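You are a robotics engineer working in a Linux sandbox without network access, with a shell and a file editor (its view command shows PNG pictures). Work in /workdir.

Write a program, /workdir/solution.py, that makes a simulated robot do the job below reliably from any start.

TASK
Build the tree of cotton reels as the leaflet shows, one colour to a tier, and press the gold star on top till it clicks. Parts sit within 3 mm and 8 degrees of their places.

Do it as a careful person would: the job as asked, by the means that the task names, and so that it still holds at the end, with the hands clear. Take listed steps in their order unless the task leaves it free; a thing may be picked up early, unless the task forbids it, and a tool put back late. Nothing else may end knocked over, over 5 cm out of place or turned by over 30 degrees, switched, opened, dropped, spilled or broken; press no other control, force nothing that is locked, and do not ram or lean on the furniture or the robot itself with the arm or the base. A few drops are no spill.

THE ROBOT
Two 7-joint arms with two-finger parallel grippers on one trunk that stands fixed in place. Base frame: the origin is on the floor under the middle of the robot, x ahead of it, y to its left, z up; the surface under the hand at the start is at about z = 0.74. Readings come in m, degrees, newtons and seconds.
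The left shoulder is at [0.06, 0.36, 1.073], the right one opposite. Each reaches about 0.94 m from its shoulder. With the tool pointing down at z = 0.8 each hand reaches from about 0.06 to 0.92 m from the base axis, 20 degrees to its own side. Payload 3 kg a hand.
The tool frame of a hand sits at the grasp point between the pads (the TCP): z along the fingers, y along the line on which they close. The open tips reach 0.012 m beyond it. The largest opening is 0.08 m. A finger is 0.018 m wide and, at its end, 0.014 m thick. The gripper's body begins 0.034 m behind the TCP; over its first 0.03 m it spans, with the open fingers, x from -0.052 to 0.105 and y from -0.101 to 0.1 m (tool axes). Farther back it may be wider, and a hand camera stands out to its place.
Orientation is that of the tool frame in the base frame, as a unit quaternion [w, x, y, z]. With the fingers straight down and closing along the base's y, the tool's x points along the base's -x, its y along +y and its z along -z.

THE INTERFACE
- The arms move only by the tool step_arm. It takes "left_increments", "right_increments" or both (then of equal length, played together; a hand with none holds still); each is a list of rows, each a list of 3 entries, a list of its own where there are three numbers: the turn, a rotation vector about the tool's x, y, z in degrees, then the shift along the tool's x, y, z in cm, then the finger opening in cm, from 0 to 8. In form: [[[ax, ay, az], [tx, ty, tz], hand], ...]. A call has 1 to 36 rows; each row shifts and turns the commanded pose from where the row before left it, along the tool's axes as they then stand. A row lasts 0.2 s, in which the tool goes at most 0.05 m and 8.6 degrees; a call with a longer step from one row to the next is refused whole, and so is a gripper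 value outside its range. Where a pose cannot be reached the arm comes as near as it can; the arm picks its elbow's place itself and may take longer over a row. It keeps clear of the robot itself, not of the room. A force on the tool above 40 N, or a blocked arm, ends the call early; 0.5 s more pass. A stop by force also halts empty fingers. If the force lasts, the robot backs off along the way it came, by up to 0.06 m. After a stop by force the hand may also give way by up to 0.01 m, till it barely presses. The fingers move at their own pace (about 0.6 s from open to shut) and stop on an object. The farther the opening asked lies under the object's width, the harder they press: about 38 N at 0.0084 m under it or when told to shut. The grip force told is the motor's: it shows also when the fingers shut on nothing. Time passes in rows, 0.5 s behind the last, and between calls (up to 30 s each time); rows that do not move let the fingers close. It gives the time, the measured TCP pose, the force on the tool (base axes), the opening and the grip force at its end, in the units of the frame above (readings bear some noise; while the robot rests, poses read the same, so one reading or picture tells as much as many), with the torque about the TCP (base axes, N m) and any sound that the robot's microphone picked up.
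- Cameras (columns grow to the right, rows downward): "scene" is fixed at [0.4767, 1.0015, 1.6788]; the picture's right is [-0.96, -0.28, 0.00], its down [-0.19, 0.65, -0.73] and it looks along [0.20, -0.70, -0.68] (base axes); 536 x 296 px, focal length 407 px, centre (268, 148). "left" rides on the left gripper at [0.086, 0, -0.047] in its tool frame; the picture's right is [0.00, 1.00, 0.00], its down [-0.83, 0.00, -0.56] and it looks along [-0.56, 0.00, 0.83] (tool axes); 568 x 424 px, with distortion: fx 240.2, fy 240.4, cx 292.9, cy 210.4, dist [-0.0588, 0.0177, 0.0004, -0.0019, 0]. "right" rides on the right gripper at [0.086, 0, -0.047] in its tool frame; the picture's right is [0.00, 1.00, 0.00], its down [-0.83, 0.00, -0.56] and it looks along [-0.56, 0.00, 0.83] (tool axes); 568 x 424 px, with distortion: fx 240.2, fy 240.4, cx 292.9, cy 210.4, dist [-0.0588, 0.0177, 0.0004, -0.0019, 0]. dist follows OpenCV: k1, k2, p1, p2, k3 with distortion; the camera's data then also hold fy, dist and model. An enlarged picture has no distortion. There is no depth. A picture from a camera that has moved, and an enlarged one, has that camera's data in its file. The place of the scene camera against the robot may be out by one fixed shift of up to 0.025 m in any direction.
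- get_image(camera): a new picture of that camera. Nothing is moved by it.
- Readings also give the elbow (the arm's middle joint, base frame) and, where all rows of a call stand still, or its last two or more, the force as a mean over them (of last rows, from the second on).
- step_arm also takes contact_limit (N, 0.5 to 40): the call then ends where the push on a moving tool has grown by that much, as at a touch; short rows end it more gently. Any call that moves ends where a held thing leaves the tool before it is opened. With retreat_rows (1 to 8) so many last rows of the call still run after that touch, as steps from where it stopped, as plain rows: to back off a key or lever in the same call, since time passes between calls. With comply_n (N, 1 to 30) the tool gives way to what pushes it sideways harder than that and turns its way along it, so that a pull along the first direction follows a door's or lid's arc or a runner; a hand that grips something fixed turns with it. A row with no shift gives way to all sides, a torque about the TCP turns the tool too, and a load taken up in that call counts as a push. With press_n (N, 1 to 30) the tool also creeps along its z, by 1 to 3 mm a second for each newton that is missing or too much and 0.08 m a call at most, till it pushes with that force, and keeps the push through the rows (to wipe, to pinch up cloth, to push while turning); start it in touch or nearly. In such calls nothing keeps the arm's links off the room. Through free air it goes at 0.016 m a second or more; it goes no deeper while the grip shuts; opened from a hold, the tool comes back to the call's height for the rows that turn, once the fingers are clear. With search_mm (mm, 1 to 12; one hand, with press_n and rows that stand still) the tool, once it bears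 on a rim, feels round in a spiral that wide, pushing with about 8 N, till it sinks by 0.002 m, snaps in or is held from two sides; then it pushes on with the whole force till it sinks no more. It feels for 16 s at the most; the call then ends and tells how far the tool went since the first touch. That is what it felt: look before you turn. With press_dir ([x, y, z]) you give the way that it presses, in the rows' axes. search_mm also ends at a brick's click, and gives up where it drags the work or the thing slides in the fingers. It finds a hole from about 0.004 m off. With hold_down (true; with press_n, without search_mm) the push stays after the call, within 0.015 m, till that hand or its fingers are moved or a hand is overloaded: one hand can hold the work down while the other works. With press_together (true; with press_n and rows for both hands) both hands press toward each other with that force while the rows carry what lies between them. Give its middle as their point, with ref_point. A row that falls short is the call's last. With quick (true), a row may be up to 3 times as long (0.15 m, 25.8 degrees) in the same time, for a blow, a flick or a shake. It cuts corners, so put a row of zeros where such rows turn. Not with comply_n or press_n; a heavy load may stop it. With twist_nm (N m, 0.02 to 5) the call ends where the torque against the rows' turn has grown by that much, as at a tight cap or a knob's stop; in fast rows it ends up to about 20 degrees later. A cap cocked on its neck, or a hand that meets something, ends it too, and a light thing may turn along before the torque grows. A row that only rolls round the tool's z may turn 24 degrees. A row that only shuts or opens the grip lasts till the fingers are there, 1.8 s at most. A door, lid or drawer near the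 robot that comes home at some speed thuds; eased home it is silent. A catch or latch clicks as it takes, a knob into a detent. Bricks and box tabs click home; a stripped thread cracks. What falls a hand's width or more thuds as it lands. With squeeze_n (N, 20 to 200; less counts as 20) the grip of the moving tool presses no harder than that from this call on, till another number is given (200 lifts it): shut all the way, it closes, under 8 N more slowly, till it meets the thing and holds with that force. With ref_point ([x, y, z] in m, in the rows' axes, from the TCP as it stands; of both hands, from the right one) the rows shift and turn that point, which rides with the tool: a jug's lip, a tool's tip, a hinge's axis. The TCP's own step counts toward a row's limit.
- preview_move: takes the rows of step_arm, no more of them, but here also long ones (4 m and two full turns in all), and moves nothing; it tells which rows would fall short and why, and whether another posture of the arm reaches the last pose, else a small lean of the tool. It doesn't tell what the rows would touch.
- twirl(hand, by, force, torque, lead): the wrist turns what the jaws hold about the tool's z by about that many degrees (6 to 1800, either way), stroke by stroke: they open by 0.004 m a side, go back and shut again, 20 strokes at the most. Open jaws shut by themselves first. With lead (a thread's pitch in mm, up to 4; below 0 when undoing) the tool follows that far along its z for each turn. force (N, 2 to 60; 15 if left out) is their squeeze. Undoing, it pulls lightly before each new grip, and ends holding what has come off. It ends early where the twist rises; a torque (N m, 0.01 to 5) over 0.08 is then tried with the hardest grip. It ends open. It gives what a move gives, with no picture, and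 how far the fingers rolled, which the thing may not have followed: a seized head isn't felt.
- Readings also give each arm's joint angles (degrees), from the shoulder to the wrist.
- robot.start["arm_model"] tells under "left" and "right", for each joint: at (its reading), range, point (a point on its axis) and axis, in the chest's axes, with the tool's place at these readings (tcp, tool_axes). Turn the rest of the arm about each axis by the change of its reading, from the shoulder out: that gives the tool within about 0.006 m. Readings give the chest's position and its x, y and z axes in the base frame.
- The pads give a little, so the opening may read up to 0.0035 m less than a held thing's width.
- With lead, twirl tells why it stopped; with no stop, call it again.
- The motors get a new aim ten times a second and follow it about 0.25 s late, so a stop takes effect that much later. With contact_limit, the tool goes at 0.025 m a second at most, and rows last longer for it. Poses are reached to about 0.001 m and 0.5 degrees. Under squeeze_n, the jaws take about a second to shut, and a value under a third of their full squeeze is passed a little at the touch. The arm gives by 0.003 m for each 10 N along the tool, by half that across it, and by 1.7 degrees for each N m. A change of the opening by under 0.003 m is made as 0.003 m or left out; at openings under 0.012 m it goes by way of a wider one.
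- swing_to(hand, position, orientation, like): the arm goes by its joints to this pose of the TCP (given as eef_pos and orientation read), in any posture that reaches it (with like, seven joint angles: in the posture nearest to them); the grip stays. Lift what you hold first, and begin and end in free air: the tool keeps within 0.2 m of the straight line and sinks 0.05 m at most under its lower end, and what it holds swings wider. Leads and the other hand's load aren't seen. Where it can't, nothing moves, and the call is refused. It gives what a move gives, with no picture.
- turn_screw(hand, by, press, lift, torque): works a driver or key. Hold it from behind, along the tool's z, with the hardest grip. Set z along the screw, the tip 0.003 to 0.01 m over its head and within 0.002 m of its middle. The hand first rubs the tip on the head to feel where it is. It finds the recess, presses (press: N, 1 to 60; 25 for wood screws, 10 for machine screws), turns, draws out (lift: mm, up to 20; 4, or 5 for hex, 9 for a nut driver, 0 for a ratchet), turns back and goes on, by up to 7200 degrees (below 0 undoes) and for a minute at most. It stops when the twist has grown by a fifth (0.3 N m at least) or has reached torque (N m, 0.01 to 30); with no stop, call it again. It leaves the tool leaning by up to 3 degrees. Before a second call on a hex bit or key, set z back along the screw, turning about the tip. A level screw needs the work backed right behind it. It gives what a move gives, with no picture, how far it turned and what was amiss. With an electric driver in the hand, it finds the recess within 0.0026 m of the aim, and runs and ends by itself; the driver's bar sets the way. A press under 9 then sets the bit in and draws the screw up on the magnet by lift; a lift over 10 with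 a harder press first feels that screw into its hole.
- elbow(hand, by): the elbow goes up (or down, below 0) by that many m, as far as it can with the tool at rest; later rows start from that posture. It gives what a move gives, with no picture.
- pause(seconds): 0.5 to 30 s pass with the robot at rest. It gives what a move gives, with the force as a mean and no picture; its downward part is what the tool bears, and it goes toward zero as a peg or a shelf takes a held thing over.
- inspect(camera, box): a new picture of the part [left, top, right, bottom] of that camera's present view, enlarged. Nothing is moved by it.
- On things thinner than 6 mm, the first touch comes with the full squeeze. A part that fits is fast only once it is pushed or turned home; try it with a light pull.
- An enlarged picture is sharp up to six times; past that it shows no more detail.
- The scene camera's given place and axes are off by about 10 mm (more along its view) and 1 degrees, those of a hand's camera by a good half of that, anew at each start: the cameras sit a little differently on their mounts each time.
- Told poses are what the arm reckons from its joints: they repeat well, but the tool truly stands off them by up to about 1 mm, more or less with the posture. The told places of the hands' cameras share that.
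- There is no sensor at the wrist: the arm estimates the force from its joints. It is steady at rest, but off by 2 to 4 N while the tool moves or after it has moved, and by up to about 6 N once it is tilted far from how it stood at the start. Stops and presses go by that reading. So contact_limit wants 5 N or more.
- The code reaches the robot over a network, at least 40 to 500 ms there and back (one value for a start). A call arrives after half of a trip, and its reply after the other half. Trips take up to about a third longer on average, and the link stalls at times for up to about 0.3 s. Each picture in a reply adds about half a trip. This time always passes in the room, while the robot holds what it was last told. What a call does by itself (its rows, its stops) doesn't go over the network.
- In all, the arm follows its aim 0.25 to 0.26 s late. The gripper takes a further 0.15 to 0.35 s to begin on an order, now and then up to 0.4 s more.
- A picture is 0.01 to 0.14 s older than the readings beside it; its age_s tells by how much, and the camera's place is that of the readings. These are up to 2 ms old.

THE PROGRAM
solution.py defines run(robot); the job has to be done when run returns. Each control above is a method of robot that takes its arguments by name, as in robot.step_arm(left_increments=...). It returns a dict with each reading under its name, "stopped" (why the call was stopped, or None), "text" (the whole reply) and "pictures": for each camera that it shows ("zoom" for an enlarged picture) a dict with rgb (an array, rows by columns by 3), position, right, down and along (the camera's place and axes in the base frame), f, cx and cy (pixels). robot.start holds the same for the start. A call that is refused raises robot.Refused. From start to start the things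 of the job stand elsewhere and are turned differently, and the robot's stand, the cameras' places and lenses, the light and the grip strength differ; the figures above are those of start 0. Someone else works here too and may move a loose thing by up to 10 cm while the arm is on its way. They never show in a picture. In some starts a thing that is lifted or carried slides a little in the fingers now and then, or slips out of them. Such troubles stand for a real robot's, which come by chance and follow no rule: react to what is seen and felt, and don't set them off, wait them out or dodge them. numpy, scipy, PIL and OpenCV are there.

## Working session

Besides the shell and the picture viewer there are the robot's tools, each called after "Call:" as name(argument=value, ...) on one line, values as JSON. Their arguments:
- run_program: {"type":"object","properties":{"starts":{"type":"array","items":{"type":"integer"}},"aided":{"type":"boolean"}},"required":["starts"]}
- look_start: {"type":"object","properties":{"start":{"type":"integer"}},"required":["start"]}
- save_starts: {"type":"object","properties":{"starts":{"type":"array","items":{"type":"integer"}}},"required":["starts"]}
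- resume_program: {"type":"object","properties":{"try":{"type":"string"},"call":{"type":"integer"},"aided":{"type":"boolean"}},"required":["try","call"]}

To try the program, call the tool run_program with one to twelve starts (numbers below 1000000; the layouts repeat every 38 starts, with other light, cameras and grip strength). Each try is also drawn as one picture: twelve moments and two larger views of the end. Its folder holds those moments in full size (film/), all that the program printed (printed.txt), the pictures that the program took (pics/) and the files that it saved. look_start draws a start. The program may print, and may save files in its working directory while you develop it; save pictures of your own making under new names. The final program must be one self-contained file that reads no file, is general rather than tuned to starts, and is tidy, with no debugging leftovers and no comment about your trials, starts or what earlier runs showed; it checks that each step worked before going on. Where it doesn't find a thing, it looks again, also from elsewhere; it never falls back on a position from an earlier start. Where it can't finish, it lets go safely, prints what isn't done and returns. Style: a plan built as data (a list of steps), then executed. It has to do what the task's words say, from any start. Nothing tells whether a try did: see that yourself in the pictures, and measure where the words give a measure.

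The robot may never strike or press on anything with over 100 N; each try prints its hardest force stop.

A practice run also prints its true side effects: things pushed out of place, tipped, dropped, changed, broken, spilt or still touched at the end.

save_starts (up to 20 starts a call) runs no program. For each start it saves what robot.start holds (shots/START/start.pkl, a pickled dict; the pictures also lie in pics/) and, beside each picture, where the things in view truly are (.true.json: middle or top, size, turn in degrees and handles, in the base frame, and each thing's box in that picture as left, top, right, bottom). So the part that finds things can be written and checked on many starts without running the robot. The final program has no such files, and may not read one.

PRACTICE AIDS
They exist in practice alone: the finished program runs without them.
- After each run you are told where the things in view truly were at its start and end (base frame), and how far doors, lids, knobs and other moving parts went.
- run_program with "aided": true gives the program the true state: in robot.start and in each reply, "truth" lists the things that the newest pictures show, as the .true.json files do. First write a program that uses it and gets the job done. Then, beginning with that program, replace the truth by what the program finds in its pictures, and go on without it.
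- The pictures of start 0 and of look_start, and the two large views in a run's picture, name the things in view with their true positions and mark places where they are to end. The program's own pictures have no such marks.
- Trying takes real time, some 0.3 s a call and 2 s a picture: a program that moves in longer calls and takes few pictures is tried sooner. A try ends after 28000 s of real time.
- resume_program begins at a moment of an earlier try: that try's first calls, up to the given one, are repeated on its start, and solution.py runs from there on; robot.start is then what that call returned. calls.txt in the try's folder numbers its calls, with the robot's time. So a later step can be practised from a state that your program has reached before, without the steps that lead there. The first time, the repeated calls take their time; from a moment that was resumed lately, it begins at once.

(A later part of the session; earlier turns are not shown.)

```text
truly, at the start (base frame, m): tree base middle [0.747, 0.12, 0.779], turned -90.0 degrees; green cotton reel middle [0.603, 0.418, 0.762], turned -47.0 degrees; green cotton reel middle [0.601, 0.358, 0.762], turned -42.0 degrees; green cotton reel middle [0.593, 0.24, 0.762], turned 24.0 degrees; green cotton reel middle [0.668, 0.396, 0.762], turned 45.0 degrees; green cotton reel middle [0.715, 0.339, 0.762], turned 100.0 degrees; green cotton reel middle [0.719, 0.273, 0.762], turned 155.0 degrees; green cotton reel middle [0.728, 0.405, 0.762], turned -170.0 degrees; large round tier middle [0.853, 0.317, 0.772], turned -72.0 degrees; red cotton reel middle [0.614, -0.191, 0.762], turned -108.0 degrees; red cotton reel middle [0.614, -0.115, 0.762], turned -80.0 degrees; red cotton reel middle [0.606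, 0.029, 0.762], turned -73.0 degrees; red cotton reel middle [0.668, -0.176, 0.762], turned 8.0 degrees; red cotton reel middle [0.758, -0.032, 0.762], turned 61.0 degrees; small round tier middle [0.881, -0.036, 0.772], turned -70.0 degrees; white cotton reel middle [0.761, -0.091, 0.762], turned 106.0 degrees
truly, at the end (base frame, m): tree base middle [0.744, 0.122, 0.779], turned -90.0 degrees; green cotton reel middle [0.668, 0.123, 0.784], turned -63.0 degrees; green cotton reel middle [0.696, 0.182, 0.784], turned -102.0 degrees; green cotton reel middle [0.812, 0.089, 0.784], turned 23.0 degrees; green cotton reel middle [0.697, 0.063, 0.784], turned 30.0 degrees; green cotton reel middle [0.761, 0.048, 0.784], turned -170.0 degrees; green cotton reel middle [0.812, 0.155, 0.784], turned 110.0 degrees; green cotton reel middle [0.761, 0.197, 0.784], turned 116.0 degrees; large round tier middle [0.744, 0.122, 0.839], turned -91.0 degrees; red cotton reel middle [0.688, 0.123, 0.837], turned -61.0 degrees; red cotton reel middle [0.727, 0.176, 0.837], turned -82.0 degrees; red cotton reel middle [0.789, 0.089, 0.837], turned -118.0 degrees; red cotton reel middle [0.726, 0.069, 0.837], turned 21.0 degrees; red cotton reel middle [0.79, 0.155, 0.837], turned 46.0 degrees; small round tier middle [0.744, 0.122, 0.891], turned -91.0 degrees; white cotton reel middle [0.763, 0.154, 0.889], turned 22.0 degrees
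ook_at(right <star [ 0.9027 -0.1654  0.7408] y-7.4 l0.0>) = Fit([ 0.9023 -0.1647  0.7406] y-7.6 l0.0 s0.93)  [0.1s]
 pick() = None <star [0.0218 0.0003 0.0408] y-179.7 l151.9> [0.3s]
 sight() = St([0.7446 0.1232 0.9891] y0.3 t28.1)  [0.1s]
   #617 t1045.4 r rows 19  -> [0.744, 0.1239, 0.9895] F[0.8, -1.0, -2.0] w0.0575 q[37, 49, 1, 63, -24, 47, 50] 
   #619 t0.0 inspect {'camera': 'right', 'box': [192, 142, 388, 418]}
 check_grip(right) = None scores [0.96, 0.94] held <star [0.0217 0.0005 0.0407] y-179.7 l152.0> [0.2s]
   #621 t0.0 inspect {'camera': 'right', 'box': [177, 0, 404, 207]}
 follow_disc(<small tier [0.7443 0.1226 0.8599] y-0.7 l0.1>) = True Fit([0.7443 0.1226 0.8591] y-0.7 l0.1 s0.87) [0.2s]
 take_aim(right <small tier [0.7443 0.1226 0.8599] y-0.7 l0.1> -1) = St([0.7443 0.1221 0.959 ] y0.3 t28.0)  [0.6s]
   #622 t1051.1 r rows 5  -> [0.7438, 0.1227, 0.9896] F[1.6, -0.6, -1.3] w0.0575 q[37, 49, 1, 64, -24, 47, 50] 
   #623 t1052.5 r rows 3 {'contact_limit': 10.0} -> [0.7438, 0.1225, 0.9752] F[0.1, -0.9, -1.8] w0.0575 q[37, 50, 0, 65, -24, 45, 51] 
   #624 t1053.5 r rows 1  -> [0.7439, 0.1224, 0.9756] F[0.1, -0.9, -1.9] w0.0575 q[37, 50, 0, 65, -24, 45, 51] 
   #625 t1056.3 r rows 8 {'contact_limit': 7.0} -> [0.7437, 0.1225, 0.9598] F[0.6, -0.8, -2.6] w0.0575 q[37, 51, 0, 65, -24, 44, 52] ["stopped in row 8 (right hand): the force on the tool changed by as much as was asked; the commanded pose now lies on the row's line, as far along as t"]
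   #626 t1058.1 r rows 5 {'contact_limit': 18.0} -> [0.7443, 0.1223, 0.9589] F[-0.7, -0.9, 6.5] w0.0575 q[37, 51, 0, 65, -24, 43, 52] ['heard: snap']
   #627 t1059.1 r rows 1  -> [0.7445, 0.1221, 0.959] F[0.5, 0.4, -3.4] w0.0575 q[37, 51, 0, 65, -24, 44, 52] 
   #628 t1060.5 r rows 2  -> [0.7446, 0.122, 0.9589] F[0.3, -0.5, -4.2] w0.0673 q[37, 51, 0, 65, -24, 44, 52] 
   #629 t1061.7 r rows 1  -> [0.7449, 0.1222, 0.9914] F[-0.3, -0.1, -1.8] w0.0673 q[37, 49, 1, 64, -24, 47, 50] 
   #631 t0.0 inspect {'camera': 'right', 'box': [178, 109, 401, 313]}
 look_at(right <star [0.7443 0.1226 0.9129] y0.2 l0.0>) = Fit([0.7431 0.1228 0.913 ] y0.8 l0.0 s0.94)  [0.1s]
Done: put the star on the post of the small tier
Done: press the star till it clicks
   #632 t1068.8 r rows 22  -> [0.4192, -0.4901, 1.0529] F[0.7, -0.7, -3.6] w0.0673 q[1, -30, -20, 150, -11, 59, -11] 
   #633 t1070.4 swing_to right [0.4197, -0.4897, 1.0528] q[-21.5, -28.1, 1.4, 149.6, 1.1, 58.5, -20.8] 
Done: take the hands clear
calls 633 cpu 54.881885831

start 10: the program ran to its end; ended at 1125 s after 630 calls; force stops 0; side effects: none; picture: runs/015_start10/film.png
truly, at the start (base frame, m): tree base middle [0.747, 0.12, 0.779], turned -90.0 degrees; green cotton reel middle [0.609, 0.392, 0.762], turned -55.0 degrees; green cotton reel middle [0.607, 0.328, 0.762], turned -7.0 degrees; green cotton reel middle [0.606, 0.142, 0.762], turned 16.0 degrees; green cotton reel middle [0.68, 0.394, 0.762], turned 43.0 degrees; green cotton reel middle [0.718, 0.328, 0.762], turned 93.0 degrees; green cotton reel middle [0.694, 0.267, 0.762], turned 130.0 degrees; green cotton reel middle [0.745, 0.398, 0.762], turned 169.0 degrees; large round tier middle [0.86, 0.316, 0.772], turned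 -79.0 degrees; red cotton reel middle [0.601, -0.184, 0.762], turned -147.0 degrees; red cotton reel middle [0.593, -0.115, 0.762], turned -98.0 degrees; red cotton reel middle [0.603, -0.041, 0.762], turned -57.0 degrees; red cotton reel middle [0.66, -0.164, 0.762], turned -9.0 degrees; red cotton reel middle [0.607, 0.028, 0.762], turned 26.0 degrees; small round tier middle [0.865, -0.035, 0.772], turned -70.0 degrees; white cotton reel middle [0.709, -0.093, 0.762], turned 126.0 degrees
truly, at the end (base frame, m): tree base middle [0.744, 0.12, 0.779], turned -90.0 degrees; green cotton reel middle [0.668, 0.12, 0.784], turned -131.0 degrees; green cotton reel middle [0.76, 0.194, 0.784], turned -10.0 degrees; green cotton reel middle [0.812, 0.087, 0.784], turned 1.0 degrees; green cotton reel middle [0.696, 0.179, 0.784], turned 27.0 degrees; green cotton reel middle [0.761, 0.046, 0.784], turned 79.0 degrees; green cotton reel middle [0.812, 0.153, 0.784], turned 100.0 degrees; green cotton reel middle [0.696, 0.06, 0.784], turned 156.0 degrees; large round tier middle [0.744, 0.12, 0.839], turned -90.0 degrees; red cotton reel middle [0.687, 0.12, 0.837], turned -100.0 degrees; red cotton reel middle [0.726, 0.173, 0.837], turned -100.0 degrees; red cotton reel middle [0.789, 0.087, 0.837], turned -59.0 degrees; red cotton reel middle [0.727, 0.066, 0.837], turned -10.0 degrees; red cotton reel middle [0.789, 0.153, 0.837], turned 116.0 degrees; small round tier middle [0.744, 0.12, 0.891], turned -91.0 degrees; white cotton reel middle [0.762, 0.151, 0.889], turned 65.0 degrees
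[ 0.8949 -0.1622  0.7407] y7.0 l0.0>) = Fit([ 0.8952 -0.1631  0.7408] y5.5 l0.3 s0.94)  [0.1s]
 pick() = None <star [ 0.0222 -0.0007  0.0401] y-178.3 l152.0> [0.3s]
 sight() = St([0.7434 0.12   0.9885] y1.8 t28.0)  [0.1s]
   #614 t1098.8 r rows 19  -> [0.7442, 0.1198, 0.9888] F[-2.6, 1.3, 0.6] w0.0578 q[47, 49, -15, 66, -8, 44, 42] 
   #616 t0.0 inspect {'camera': 'right', 'box': [189, 142, 386, 419]}
 check_grip(right) = None scores [0.9, 0.96] held <star [ 0.0222 -0.0009  0.0402] y-178.3 l151.9> [0.2s]
   #618 t0.0 inspect {'camera': 'right', 'box': [175, 0, 404, 206]}
 follow_disc(<small tier [0.7437 0.1197 0.8596] y-0.0 l0.2>) = True Fit([0.7437 0.1197 0.8589] y-0.0 l0.2 s0.88) [0.3s]
 take_aim(right <small tier [0.7437 0.1197 0.8596] y-0.0 l0.2> -1) = St([0.7444 0.1206 0.9586] y1.8 t28.1)  [0.7s]
   #619 t1105.3 r rows 5  -> [0.7452, 0.1206, 0.9887] F[-3.1, 0.9, -0.1] w0.0578 q[47, 49, -15, 65, -8, 44, 42] 
   #620 t1106.8 r rows 3 {'contact_limit': 10.0} -> [0.7452, 0.1206, 0.9741] F[-0.8, -0.1, -1.3] w0.0578 q[47, 50, -15, 66, -8, 42, 42] 
   #621 t1107.9 r rows 1  -> [0.7442, 0.1208, 0.9749] F[-0.8, 0.2, -1.5] w0.0578 q[47, 50, -15, 66, -8, 42, 42] 
   #622 t1110.3 r rows 8 {'contact_limit': 7.0} -> [0.7444, 0.1208, 0.9595] F[-2.8, -1.7, 0.3] w0.0578 q[47, 51, -15, 67, -8, 41, 42] ["stopped in row 8 (right hand): the force on the tool changed by as much as was asked; the commanded pose now lies on the row's line, as far along as t"]
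   #623 t1112.2 r rows 5 {'contact_limit': 18.0} -> [0.7443, 0.1209, 0.9583] F[-3.2, -2.4, 10.5] w0.0578 q[47, 51, -15, 67, -8, 40, 43] ['heard: snap']
   #624 t1113.3 r rows 1  -> [0.7442, 0.1204, 0.9584] F[-1.8, -0.5, 0.5] w0.0578 q[47, 51, -15, 67, -8, 40, 43] 
   #625 t1114.8 r rows 2  -> [0.7443, 0.1204, 0.9584] F[-2.0, -1.5, -0.1] w0.0677 q[47, 51, -15, 67, -8, 41, 43] 
   #626 t1116.1 r rows 1  -> [0.7442, 0.1201, 0.9908] F[-3.9, -1.8, -0.3] w0.0677 q[47, 49, -15, 66, -8, 44, 42] 
   #628 t0.0 inspect {'camera': 'right', 'box': [177, 109, 399, 313]}
 look_at(right <star [0.7437 0.1197 0.9126] y0.6 l0.0>) = Fit([0.7426 0.1194 0.9126] y1.7 l0.1 s0.84)  [0.2s]
Done: put the star on the post of the small tier
Done: press the star till it clicks
   #629 t1123.6 r rows 22  -> [0.4199, -0.4899, 1.0525] F[-0.3, 1.7, -0.8] w0.0677 q[19, -35, -36, 149, -22, 62, -1] 
   #630 t1125.3 swing_to right [0.42, -0.4902, 1.0527] q[-1.2, -29.4, -17.8, 149.5, -10.2, 59.0, -11.3] 
Done: take the hands clear
calls 630 cpu 54.721524854

start 11: the program ran to its end; ended at 2780 s after 1179 calls; force stops 0; side effects: tree reel red on the floor; picture: runs/015_start11/film.png
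truly, at the start (base frame, m): tree base middle [0.747, 0.12, 0.779], turned -90.0 degrees; green cotton reel middle [0.611, 0.408, 0.762], turned -61.0 degrees; green cotton reel middle [0.601, 0.346, 0.762], turned -20.0 degrees; green cotton reel middle [0.593, 0.231, 0.762], turned 26.0 degrees; green cotton reel middle [0.669, 0.392, 0.762], turned 71.0 degrees; green cotton reel middle [0.703, 0.329, 0.762], turned 103.0 degrees; green cotton reel middle [0.707, 0.273, 0.762], turned 120.0 degrees; green cotton reel middle [0.736, 0.386, 0.762], turned 178.0 degrees; large round tier middle [0.849, 0.315, 0.772], turned -70.0 degrees; red cotton reel middle [0.599, -0.188, 0.762], turned -136.0 degrees; red cotton reel middle [0.605, -0.091, 0.762], turned -83.0 degrees; red cotton reel middle [0.597, 0.003, 0.762], turned -51.0 degrees; red cotton reel middle [0.751, -0.032, 0.762], turned 5.0 degrees; red cotton reel middle [0.661, -0.129, 0.762], turned 48.0 degrees; small round tier middle [0.865, -0.035, 0.772], turned -70.0 degrees; white cotton reel middle [0.734, -0.086, 0.762], turned 97.0 degrees
truly, at the end (base frame, m): tree base middle [0.745, 0.121, 0.779], turned -90.0 degrees; green cotton reel middle [0.669, 0.121, 0.784], turned -135.0 degrees; green cotton reel middle [0.697, 0.181, 0.784], turned -64.0 degrees; green cotton reel middle [0.814, 0.089, 0.784], turned 25.0 degrees; green cotton reel middle [0.698, 0.061, 0.784], turned 56.0 degrees; green cotton reel middle [0.762, 0.048, 0.784], turned 87.0 degrees; green cotton reel middle [0.813, 0.155, 0.784], turned 61.0 degrees; green cotton reel middle [0.761, 0.196, 0.784], turned 165.0 degrees; large round tier middle [0.745, 0.122, 0.839], turned -85.0 degrees; red cotton reel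 middle [0.891, -0.267, 0.016], turned 89.0 degrees; red cotton reel middle [0.724, 0.173, 0.837], turned -86.0 degrees; red cotton reel middle [0.793, 0.093, 0.837], turned -78.0 degrees; red cotton reel middle [0.787, 0.158, 0.837], turned -54.0 degrees; red cotton reel middle [0.732, 0.067, 0.837], turned 50.0 degrees; small round tier middle [0.865, -0.035, 0.772], turned -70.0 degrees; white cotton reel middle [0.734, -0.086, 0.762], turned 97.0 degrees
882 -0.186  0.739] y-20 s0.97>
 find_fallen() = <red reel [0.8189 0.1665 0.7968] y66.9 l93.7> red reel 0.51 0.33 0.26 0.26 0.26 0.25 0.24 0.24 [6.9s]
   #1165 t2749.0 r rows 18  -> [0.4197, -0.49, 1.0529] F[-0.2, 0.4, -1.1] w0.0794 q[3, -30, -21, 149, -12, 60, -10] 
   #1166 t2749.9 swing_to right [0.4198, -0.4898, 1.053] q[2.6, -30.1, -21.2, 149.4, -12.4, 59.6, -9.5] 
   #1167 t2753.9 l rows 17  -> [0.7902, 0.187, 0.935] F[-0.3, 4.0, -1.7] w0.0101 q[12, 54, 4, 55, -9, 80, -31] 
   #1169 t0.0 inspect {'camera': 'left', 'box': [205, 121, 380, 284]}
 confirm(<red reel [0.8182 0.1652 0.7955] y67.1 l91.9>) = False 0.04 [0.2s]
   #1170 t2759.4 l rows 17  -> [0.4201, 0.4899, 1.0527] F[1.9, 2.9, -0.7] w0.0101 q[-10, -28, -10, 150, -5, 59, -16] 
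   #1171 t2760.2 swing_to left [0.4202, 0.4899, 1.0526] q[-9.8, -28.4, -9.7, 149.5, -5.1, 58.6, -15.9] 
   #1172 t2763.6 r rows 14  -> [0.7324, -0.275, 0.9572] F[-1.7, 0.2, 0.0] w0.0794 q[10, 39, -9, 77, 19, 80, 36] 
   #1174 t0.0 inspect {'camera': 'right', 'box': [5, 0, 568, 424]}
 find_parts: <small tier [ 0.867 -0.036  0.739] y19 s0.82> <white reel [ 0.736 -0.085  0.739] y3 s0.76> <white reel [ 0.79  -0.199  0.739] y1 s0.78> <star [ 0.883 -0.186  0.739] y-19 s0.98> <white reel [ 0.675 -0.018  0.739] y-0 s0.79>
 find_fallen() = None red reel 0.36 0.35 0.34 0.33 0.32 0.31 0.30 0.30 [6.9s]
Trouble: no red reel is to be seen
Not done: put red reel 5 of 5 on the large tier; see that the large tier has all its reels; see that the large tier is still lined up; put the small tier on the post of the large tier; line the small tier up with the base; put white reel 1 of 3 on the small tier; put white reel 2 of 3 on the small tier; put white reel 3 of 3 on the small tier; see that the small tier has all its reels; see that the small tier is still lined up; put the star on the post of the small tier; press the star till it clicks; take the hands clear
   #1175 t2773.7 r rows 1  -> [0.7323, -0.2751, 0.957] F[-1.7, 0.2, 0.0] w0.0794 q[10, 39, -9, 77, 19, 80, 36] 
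   #1176 t2774.7 r rows 2  -> [0.7323, -0.2752, 0.957] F[-1.6, 0.1, 0.0] w0.0794 q[10, 39, -9, 77, 19, 80, 36] 
   #1177 t2775.5 r rows 1  -> [0.7323, -0.2751, 0.957] F[-1.7, 0.1, -0.1] w0.0794 q[10, 39, -9, 77, 19, 80, 36] 
   #1178 t2779.0 r rows 14  -> [0.4195, -0.4903, 1.0529] F[1.5, 0.7, -0.5] w0.0794 q[1, -30, -20, 149, -11, 59, -11] 
   #1179 t2779.8 swing_to right [0.4198, -0.4901, 1.0529] q[1.1, -29.8, -20.0, 149.4, -11.3, 59.4, -10.6] 
calls 1179 cpu 923.986967643

start 12: the program ran to its end; ended at 1061 s after 693 calls; force stops 0; side effects: none; picture: runs/015_start12/film.png
truly, at the start (base frame, m): tree base middle [0.747, 0.12, 0.779], turned -90.0 degrees; green cotton reel middle [0.612, 0.408, 0.762], turned -65.0 degrees; green cotton reel middle [0.59, 0.348, 0.762], turned -25.0 degrees; green cotton reel middle [0.604, 0.207, 0.762], turned 18.0 degrees; green cotton reel middle [0.603, 0.29, 0.762], turned 95.0 degrees; green cotton reel middle [0.674, 0.381, 0.762], turned 75.0 degrees; green cotton reel middle [0.677, 0.32, 0.762], turned 110.0 degrees; green cotton reel middle [0.733, 0.284, 0.762], turned -178.0 degrees; large round tier middle [0.849, 0.315, 0.772], turned -70.0 degrees; red cotton reel middle [0.596, -0.15, 0.762], turned -101.0 degrees; red cotton reel middle [0.603, -0.087, 0.762], turned -83.0 degrees; red cotton reel middle [0.603, -0.027, 0.762], turned -37.0 degrees; red cotton reel middle [0.663, -0.192, 0.762], turned -14.0 degrees; red cotton reel middle [0.68, -0.099, 0.762], turned 42.0 degrees; small round tier middle [0.865, -0.035, 0.772], turned -70.0 degrees; white cotton reel middle [0.74, -0.032, 0.762], turned 115.0 degrees
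truly, at the end (base frame, m): tree base middle [0.745, 0.122, 0.779], turned -90.0 degrees; green cotton reel middle [0.67, 0.122, 0.784], turned -139.0 degrees; green cotton reel middle [0.697, 0.181, 0.784], turned -71.0 degrees; green cotton reel middle [0.813, 0.089, 0.784], turned 16.0 degrees; green cotton reel middle [0.761, 0.196, 0.784], turned 108.0 degrees; green cotton reel middle [0.697, 0.062, 0.784], turned 61.0 degrees; green cotton reel middle [0.762, 0.048, 0.784], turned 51.0 degrees; green cotton reel middle [0.813, 0.154, 0.784], turned -178.0 degrees; large round tier middle [0.745, 0.122, 0.839], turned -90.0 degrees; red cotton reel middle [0.727, 0.069, 0.837], turned -31.0 degrees; red cotton reel middle [0.728, 0.175, 0.837], turned -54.0 degrees; red cotton reel middle [0.79, 0.155, 0.837], turned -13.0 degrees; red cotton reel middle [0.689, 0.122, 0.837], turned -33.0 degrees; red cotton reel middle [0.79, 0.089, 0.837], turned 39.0 degrees; small round tier middle [0.745, 0.122, 0.891], turned -89.0 degrees; white cotton reel middle [0.763, 0.092, 0.889], turned 174.0 degrees
.1743, 0.7861] F[-1.3, 0.0, 1.6] w0.0760 q[19, 66, -8, 64, 9, 29, 0] 
   #676 t1035.6 r rows 2  -> [0.8686, -0.1743, 0.7861] F[-1.4, 0.0, 1.5] w0.0576 q[19, 66, -8, 64, 9, 29, 0] 
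   #678 t0.0 inspect {'camera': 'right', 'box': [162, 178, 416, 422]}
 look_at(right <star [ 0.8685 -0.1744  0.7412] y9.0 l0.1>) = Fit([ 0.8684 -0.1745  0.7412] y10.4 l0.1 s0.96)  [0.1s]
 pick() = None <star [ 0.0171 -0.      0.0415] y178.5 l157.9> [0.3s]
 sight() = St([0.7451 0.1217 0.9878] y-1.5 t22.1)  [0.1s]
   #679 t1041.6 r rows 19  -> [0.745, 0.122, 0.9874] F[0.5, -0.1, 0.4] w0.0576 q[47, 54, -18, 56, 0, 55, 40] 
   #681 t0.0 inspect {'camera': 'right', 'box': [191, 147, 388, 422]}
 check_grip(right) = None scores [0.93, 0.94] held <star [0.0172 0.0001 0.0414] y178.6 l157.9> [0.2s]
   #683 t0.0 inspect {'camera': 'right', 'box': [184, 0, 396, 218]}
 follow_disc(<small tier [0.7454 0.1218 0.8599] y1.1 l0.4>) = True Fit([0.7454 0.1218 0.8596] y1.1 l0.3 s0.83) [0.3s]
 take_aim(right <small tier [0.7454 0.1218 0.8599] y1.1 l0.4> -1) = St([0.7457 0.1216 0.9577] y-1.4 t22.1)  [0.6s]
   #684 t1046.3 r rows 5  -> [0.7462, 0.1214, 0.9874] F[0.1, 0.8, 0.4] w0.0576 q[47, 54, -18, 55, 0, 55, 40] 
   #685 t1047.6 r rows 3 {'contact_limit': 10.0} -> [0.746, 0.1217, 0.9735] F[-0.2, -0.1, 1.3] w0.0576 q[47, 55, -18, 56, 0, 53, 40] 
   #686 t1050.0 r rows 8 {'contact_limit': 7.0} -> [0.7454, 0.1216, 0.9582] F[-0.6, 0.7, 0.4] w0.0576 q[47, 56, -17, 57, 0, 52, 41] ['heard: snap', "stopped in row 8 (right hand): the force on the tool changed by as much as was asked; the commanded pose now lies on the row's line, as far along as t"]
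   #687 t1050.8 r rows 1  -> [0.7456, 0.1217, 0.9583] F[-0.4, 0.9, -0.1] w0.0576 q[47, 56, -17, 57, 0, 52, 41] 
   #688 t1052.0 r rows 2  -> [0.7457, 0.1217, 0.9587] F[-0.1, -0.2, 1.2] w0.0677 q[47, 56, -17, 57, 0, 52, 41] 
   #689 t1052.9 r rows 1  -> [0.7458, 0.1213, 0.991] F[-0.4, 0.2, -0.1] w0.0677 q[47, 54, -17, 55, 0, 55, 40] 
   #691 t0.0 inspect {'camera': 'right', 'box': [183, 119, 397, 314]}
 look_at(right <star [0.7454 0.1218 0.9134] y-0.3 l0.0>) = Fit([0.7445 0.1222 0.9134] y-1.6 l0.0 s0.93)  [0.2s]
Done: put the star on the post of the small tier
Done: press the star till it clicks
   #692 t1059.4 r rows 22  -> [0.4194, -0.4897, 1.0528] F[-0.3, 0.7, 1.1] w0.0677 q[21, -36, -39, 149, -24, 63, 0] 
   #693 t1060.6 swing_to right [0.4204, -0.4897, 1.0531] q[5.3, -30.6, -23.8, 149.3, -14.0, 59.7, -8.5] 
Done: take the hands clear
calls 693 cpu 87.234597914

start 13: the program ran to its end; ended at 1381 s after 736 calls; force stops 0; side effects: none; picture: runs/015_start13/film.png
truly, at the start (base frame, m): tree base middle [0.747, 0.12, 0.779], turned -90.0 degrees; green cotton reel middle [0.589, 0.422, 0.762], turned -52.0 degrees; green cotton reel middle [0.6, 0.344, 0.762], turned -26.0 degrees; green cotton reel middle [0.584, 0.227, 0.762], turned 20.0 degrees; green cotton reel middle [0.69, 0.414, 0.762], turned 59.0 degrees; green cotton reel middle [0.695, 0.334, 0.762], turned 118.0 degrees; green cotton reel middle [0.619, 0.283, 0.762], turned 112.0 degrees; green cotton reel middle [0.745, 0.398, 0.762], turned 169.0 degrees; large round tier middle [0.856, 0.321, 0.772], turned -75.0 degrees; red cotton reel middle [0.611, -0.173, 0.762], turned -125.0 degrees; red cotton reel middle [0.593, -0.101, 0.762], turned -50.0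 degrees; red cotton reel middle [0.612, -0.037, 0.762], turned -50.0 degrees; red cotton reel middle [0.674, -0.164, 0.762], turned 12.0 degrees; red cotton reel middle [0.68, -0.101, 0.762], turned 24.0 degrees; small round tier middle [0.879, -0.038, 0.772], turned -86.0 degrees; white cotton reel middle [0.745, -0.027, 0.762], turned 93.0 degrees
truly, at the end (base frame, m): tree base middle [0.745, 0.121, 0.779], turned -90.0 degrees; green cotton reel middle [0.669, 0.121, 0.784], turned -98.0 degrees; green cotton reel middle [0.698, 0.18, 0.784], turned -13.0 degrees; green cotton reel middle [0.813, 0.087, 0.784], turned 50.0 degrees; green cotton reel middle [0.697, 0.061, 0.784], turned 73.0 degrees; green cotton reel middle [0.814, 0.153, 0.784], turned -128.0 degrees; green cotton reel middle [0.761, 0.046, 0.784], turned 127.0 degrees; green cotton reel middle [0.762, 0.195, 0.784], turned 154.0 degrees; large round tier middle [0.745, 0.12, 0.839], turned -93.0 degrees; red cotton reel middle [0.59, 0.272, 0.762], turned -83.0 degrees; red cotton reel middle [0.603, -0.029, 0.762], turned -53.0 degrees; red cotton reel middle [0.701, 0.351, 0.762], turned -35.0 degrees; red cotton reel middle [0.592, 0.122, 0.762], turned 55.0 degrees; red cotton reel middle [0.611, 0.202, 0.762], turned 21.0 degrees; small round tier middle [0.879, -0.038, 0.772], turned -86.0 degrees; white cotton reel middle [0.745, -0.027, 0.762], turned 93.0 degrees
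 inspect {'camera': 'left', 'box': [99, 0, 486, 345]}
 find_parts: 
 has_gone <small tier [0.7996 0.1337 0.7397] y-34.2 l0.0> False 
 relay(Goal([0.7446 0.1201 0.8597] y-0.1 l0.0)) = Carry(inf None None None -> None)  [0.0s]
Trouble: neither hand can get at the small tier
   #723 t1352.7 l rows 1  -> [0.7797, 0.1394, 0.8963] F[1.6, 1.1, -1.6] w0.0800 q[15, 59, 4, 51, -4, 80, 1] 
   #724 t1354.1 l rows 2  -> [0.7798, 0.1395, 0.8963] F[1.4, 1.0, -1.6] w0.0800 q[15, 59, 4, 51, -4, 80, 1] 
   #725 t1355.2 l rows 1  -> [0.7798, 0.1395, 0.8964] F[1.3, 1.1, -1.5] w0.0800 q[15, 59, 4, 51, -4, 80, 1] 
   #726 t1357.6 l rows 7  -> [0.738, 0.1219, 0.9643] F[1.0, 0.6, -1.3] w0.0800 q[16, 50, 5, 56, -4, 89, 2] 
   #728 t0.0 inspect {'camera': 'left', 'box': [145, 45, 439, 329]}
 follow_disc(<large tier [0.7447 0.12   0.8067] y-2.9 l1.1>) = True Fit([0.7447 0.12   0.8063] y-2.9 l0.8 s0.94) [0.1s]
 follow_disc(<base [0.7454 0.1201 0.7397] y-0.1 l0.0>) = True Fit([0.7454 0.1201 0.7393] y-0.1 l0.1 s0.99) [0.1s]
 follow_disc(<large tier [0.7447 0.12   0.8067] y-2.9 l1.6>) = True Fit([0.7447 0.12   0.8062] y-2.9 l1.1 s0.95) [0.1s]
   #729 t1362.5 l rows 7  -> [0.7792, 0.1393, 0.8963] F[0.2, 1.2, -0.2] w0.0800 q[15, 59, 4, 51, -4, 80, 2] 
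   #731 t0.0 inspect {'camera': 'left', 'box': [100, 0, 486, 346]}
 find_parts: 
 has_gone <small tier [0.7996 0.1337 0.7397] y-34.2 l0.0> False 
 relay(Goal([0.7447 0.12   0.8597] y-0.1 l0.0)) = Carry(inf None None None -> None)  [0.0s]
Trouble: neither hand can get at the small tier
Not done: put the small tier on the post of the large tier; line the small tier up with the base; put white reel 1 of 3 on the small tier; put white reel 2 of 3 on the small tier; put white reel 3 of 3 on the small tier; see that the small tier has all its reels; see that the small tier is still lined up; put the star on the post of the small tier; press the star till it clicks; take the hands clear
   #732 t1372.6 l rows 1  -> [0.7792, 0.1392, 0.8963] F[0.1, 1.1, 0.1] w0.0800 q[15, 59, 4, 51, -4, 80, 2] 
   #733 t1374.0 l rows 2  -> [0.7792, 0.1392, 0.8963] F[0.1, 1.4, 0.3] w0.0800 q[15, 59, 4, 51, -4, 80, 2] 
   #734 t1375.3 l rows 1  -> [0.7792, 0.1392, 0.8963] F[0.1, 1.2, 0.0] w0.0800 q[15, 59, 4, 51, -4, 80, 2] 
   #735 t1379.9 l rows 18  -> [0.4211, 0.4897, 1.0539] F[1.1, 0.1, 0.0] w0.0800 q[-8, -28, -11, 149, -6, 59, -15] 
   #736 t1381.2 swing_to left [0.4196, 0.4898, 1.0529] q[-1.2, -29.4, -17.6, 149.5, -10.3, 59.1, -11.4] 
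calls 736 cpu 140.579171684
```

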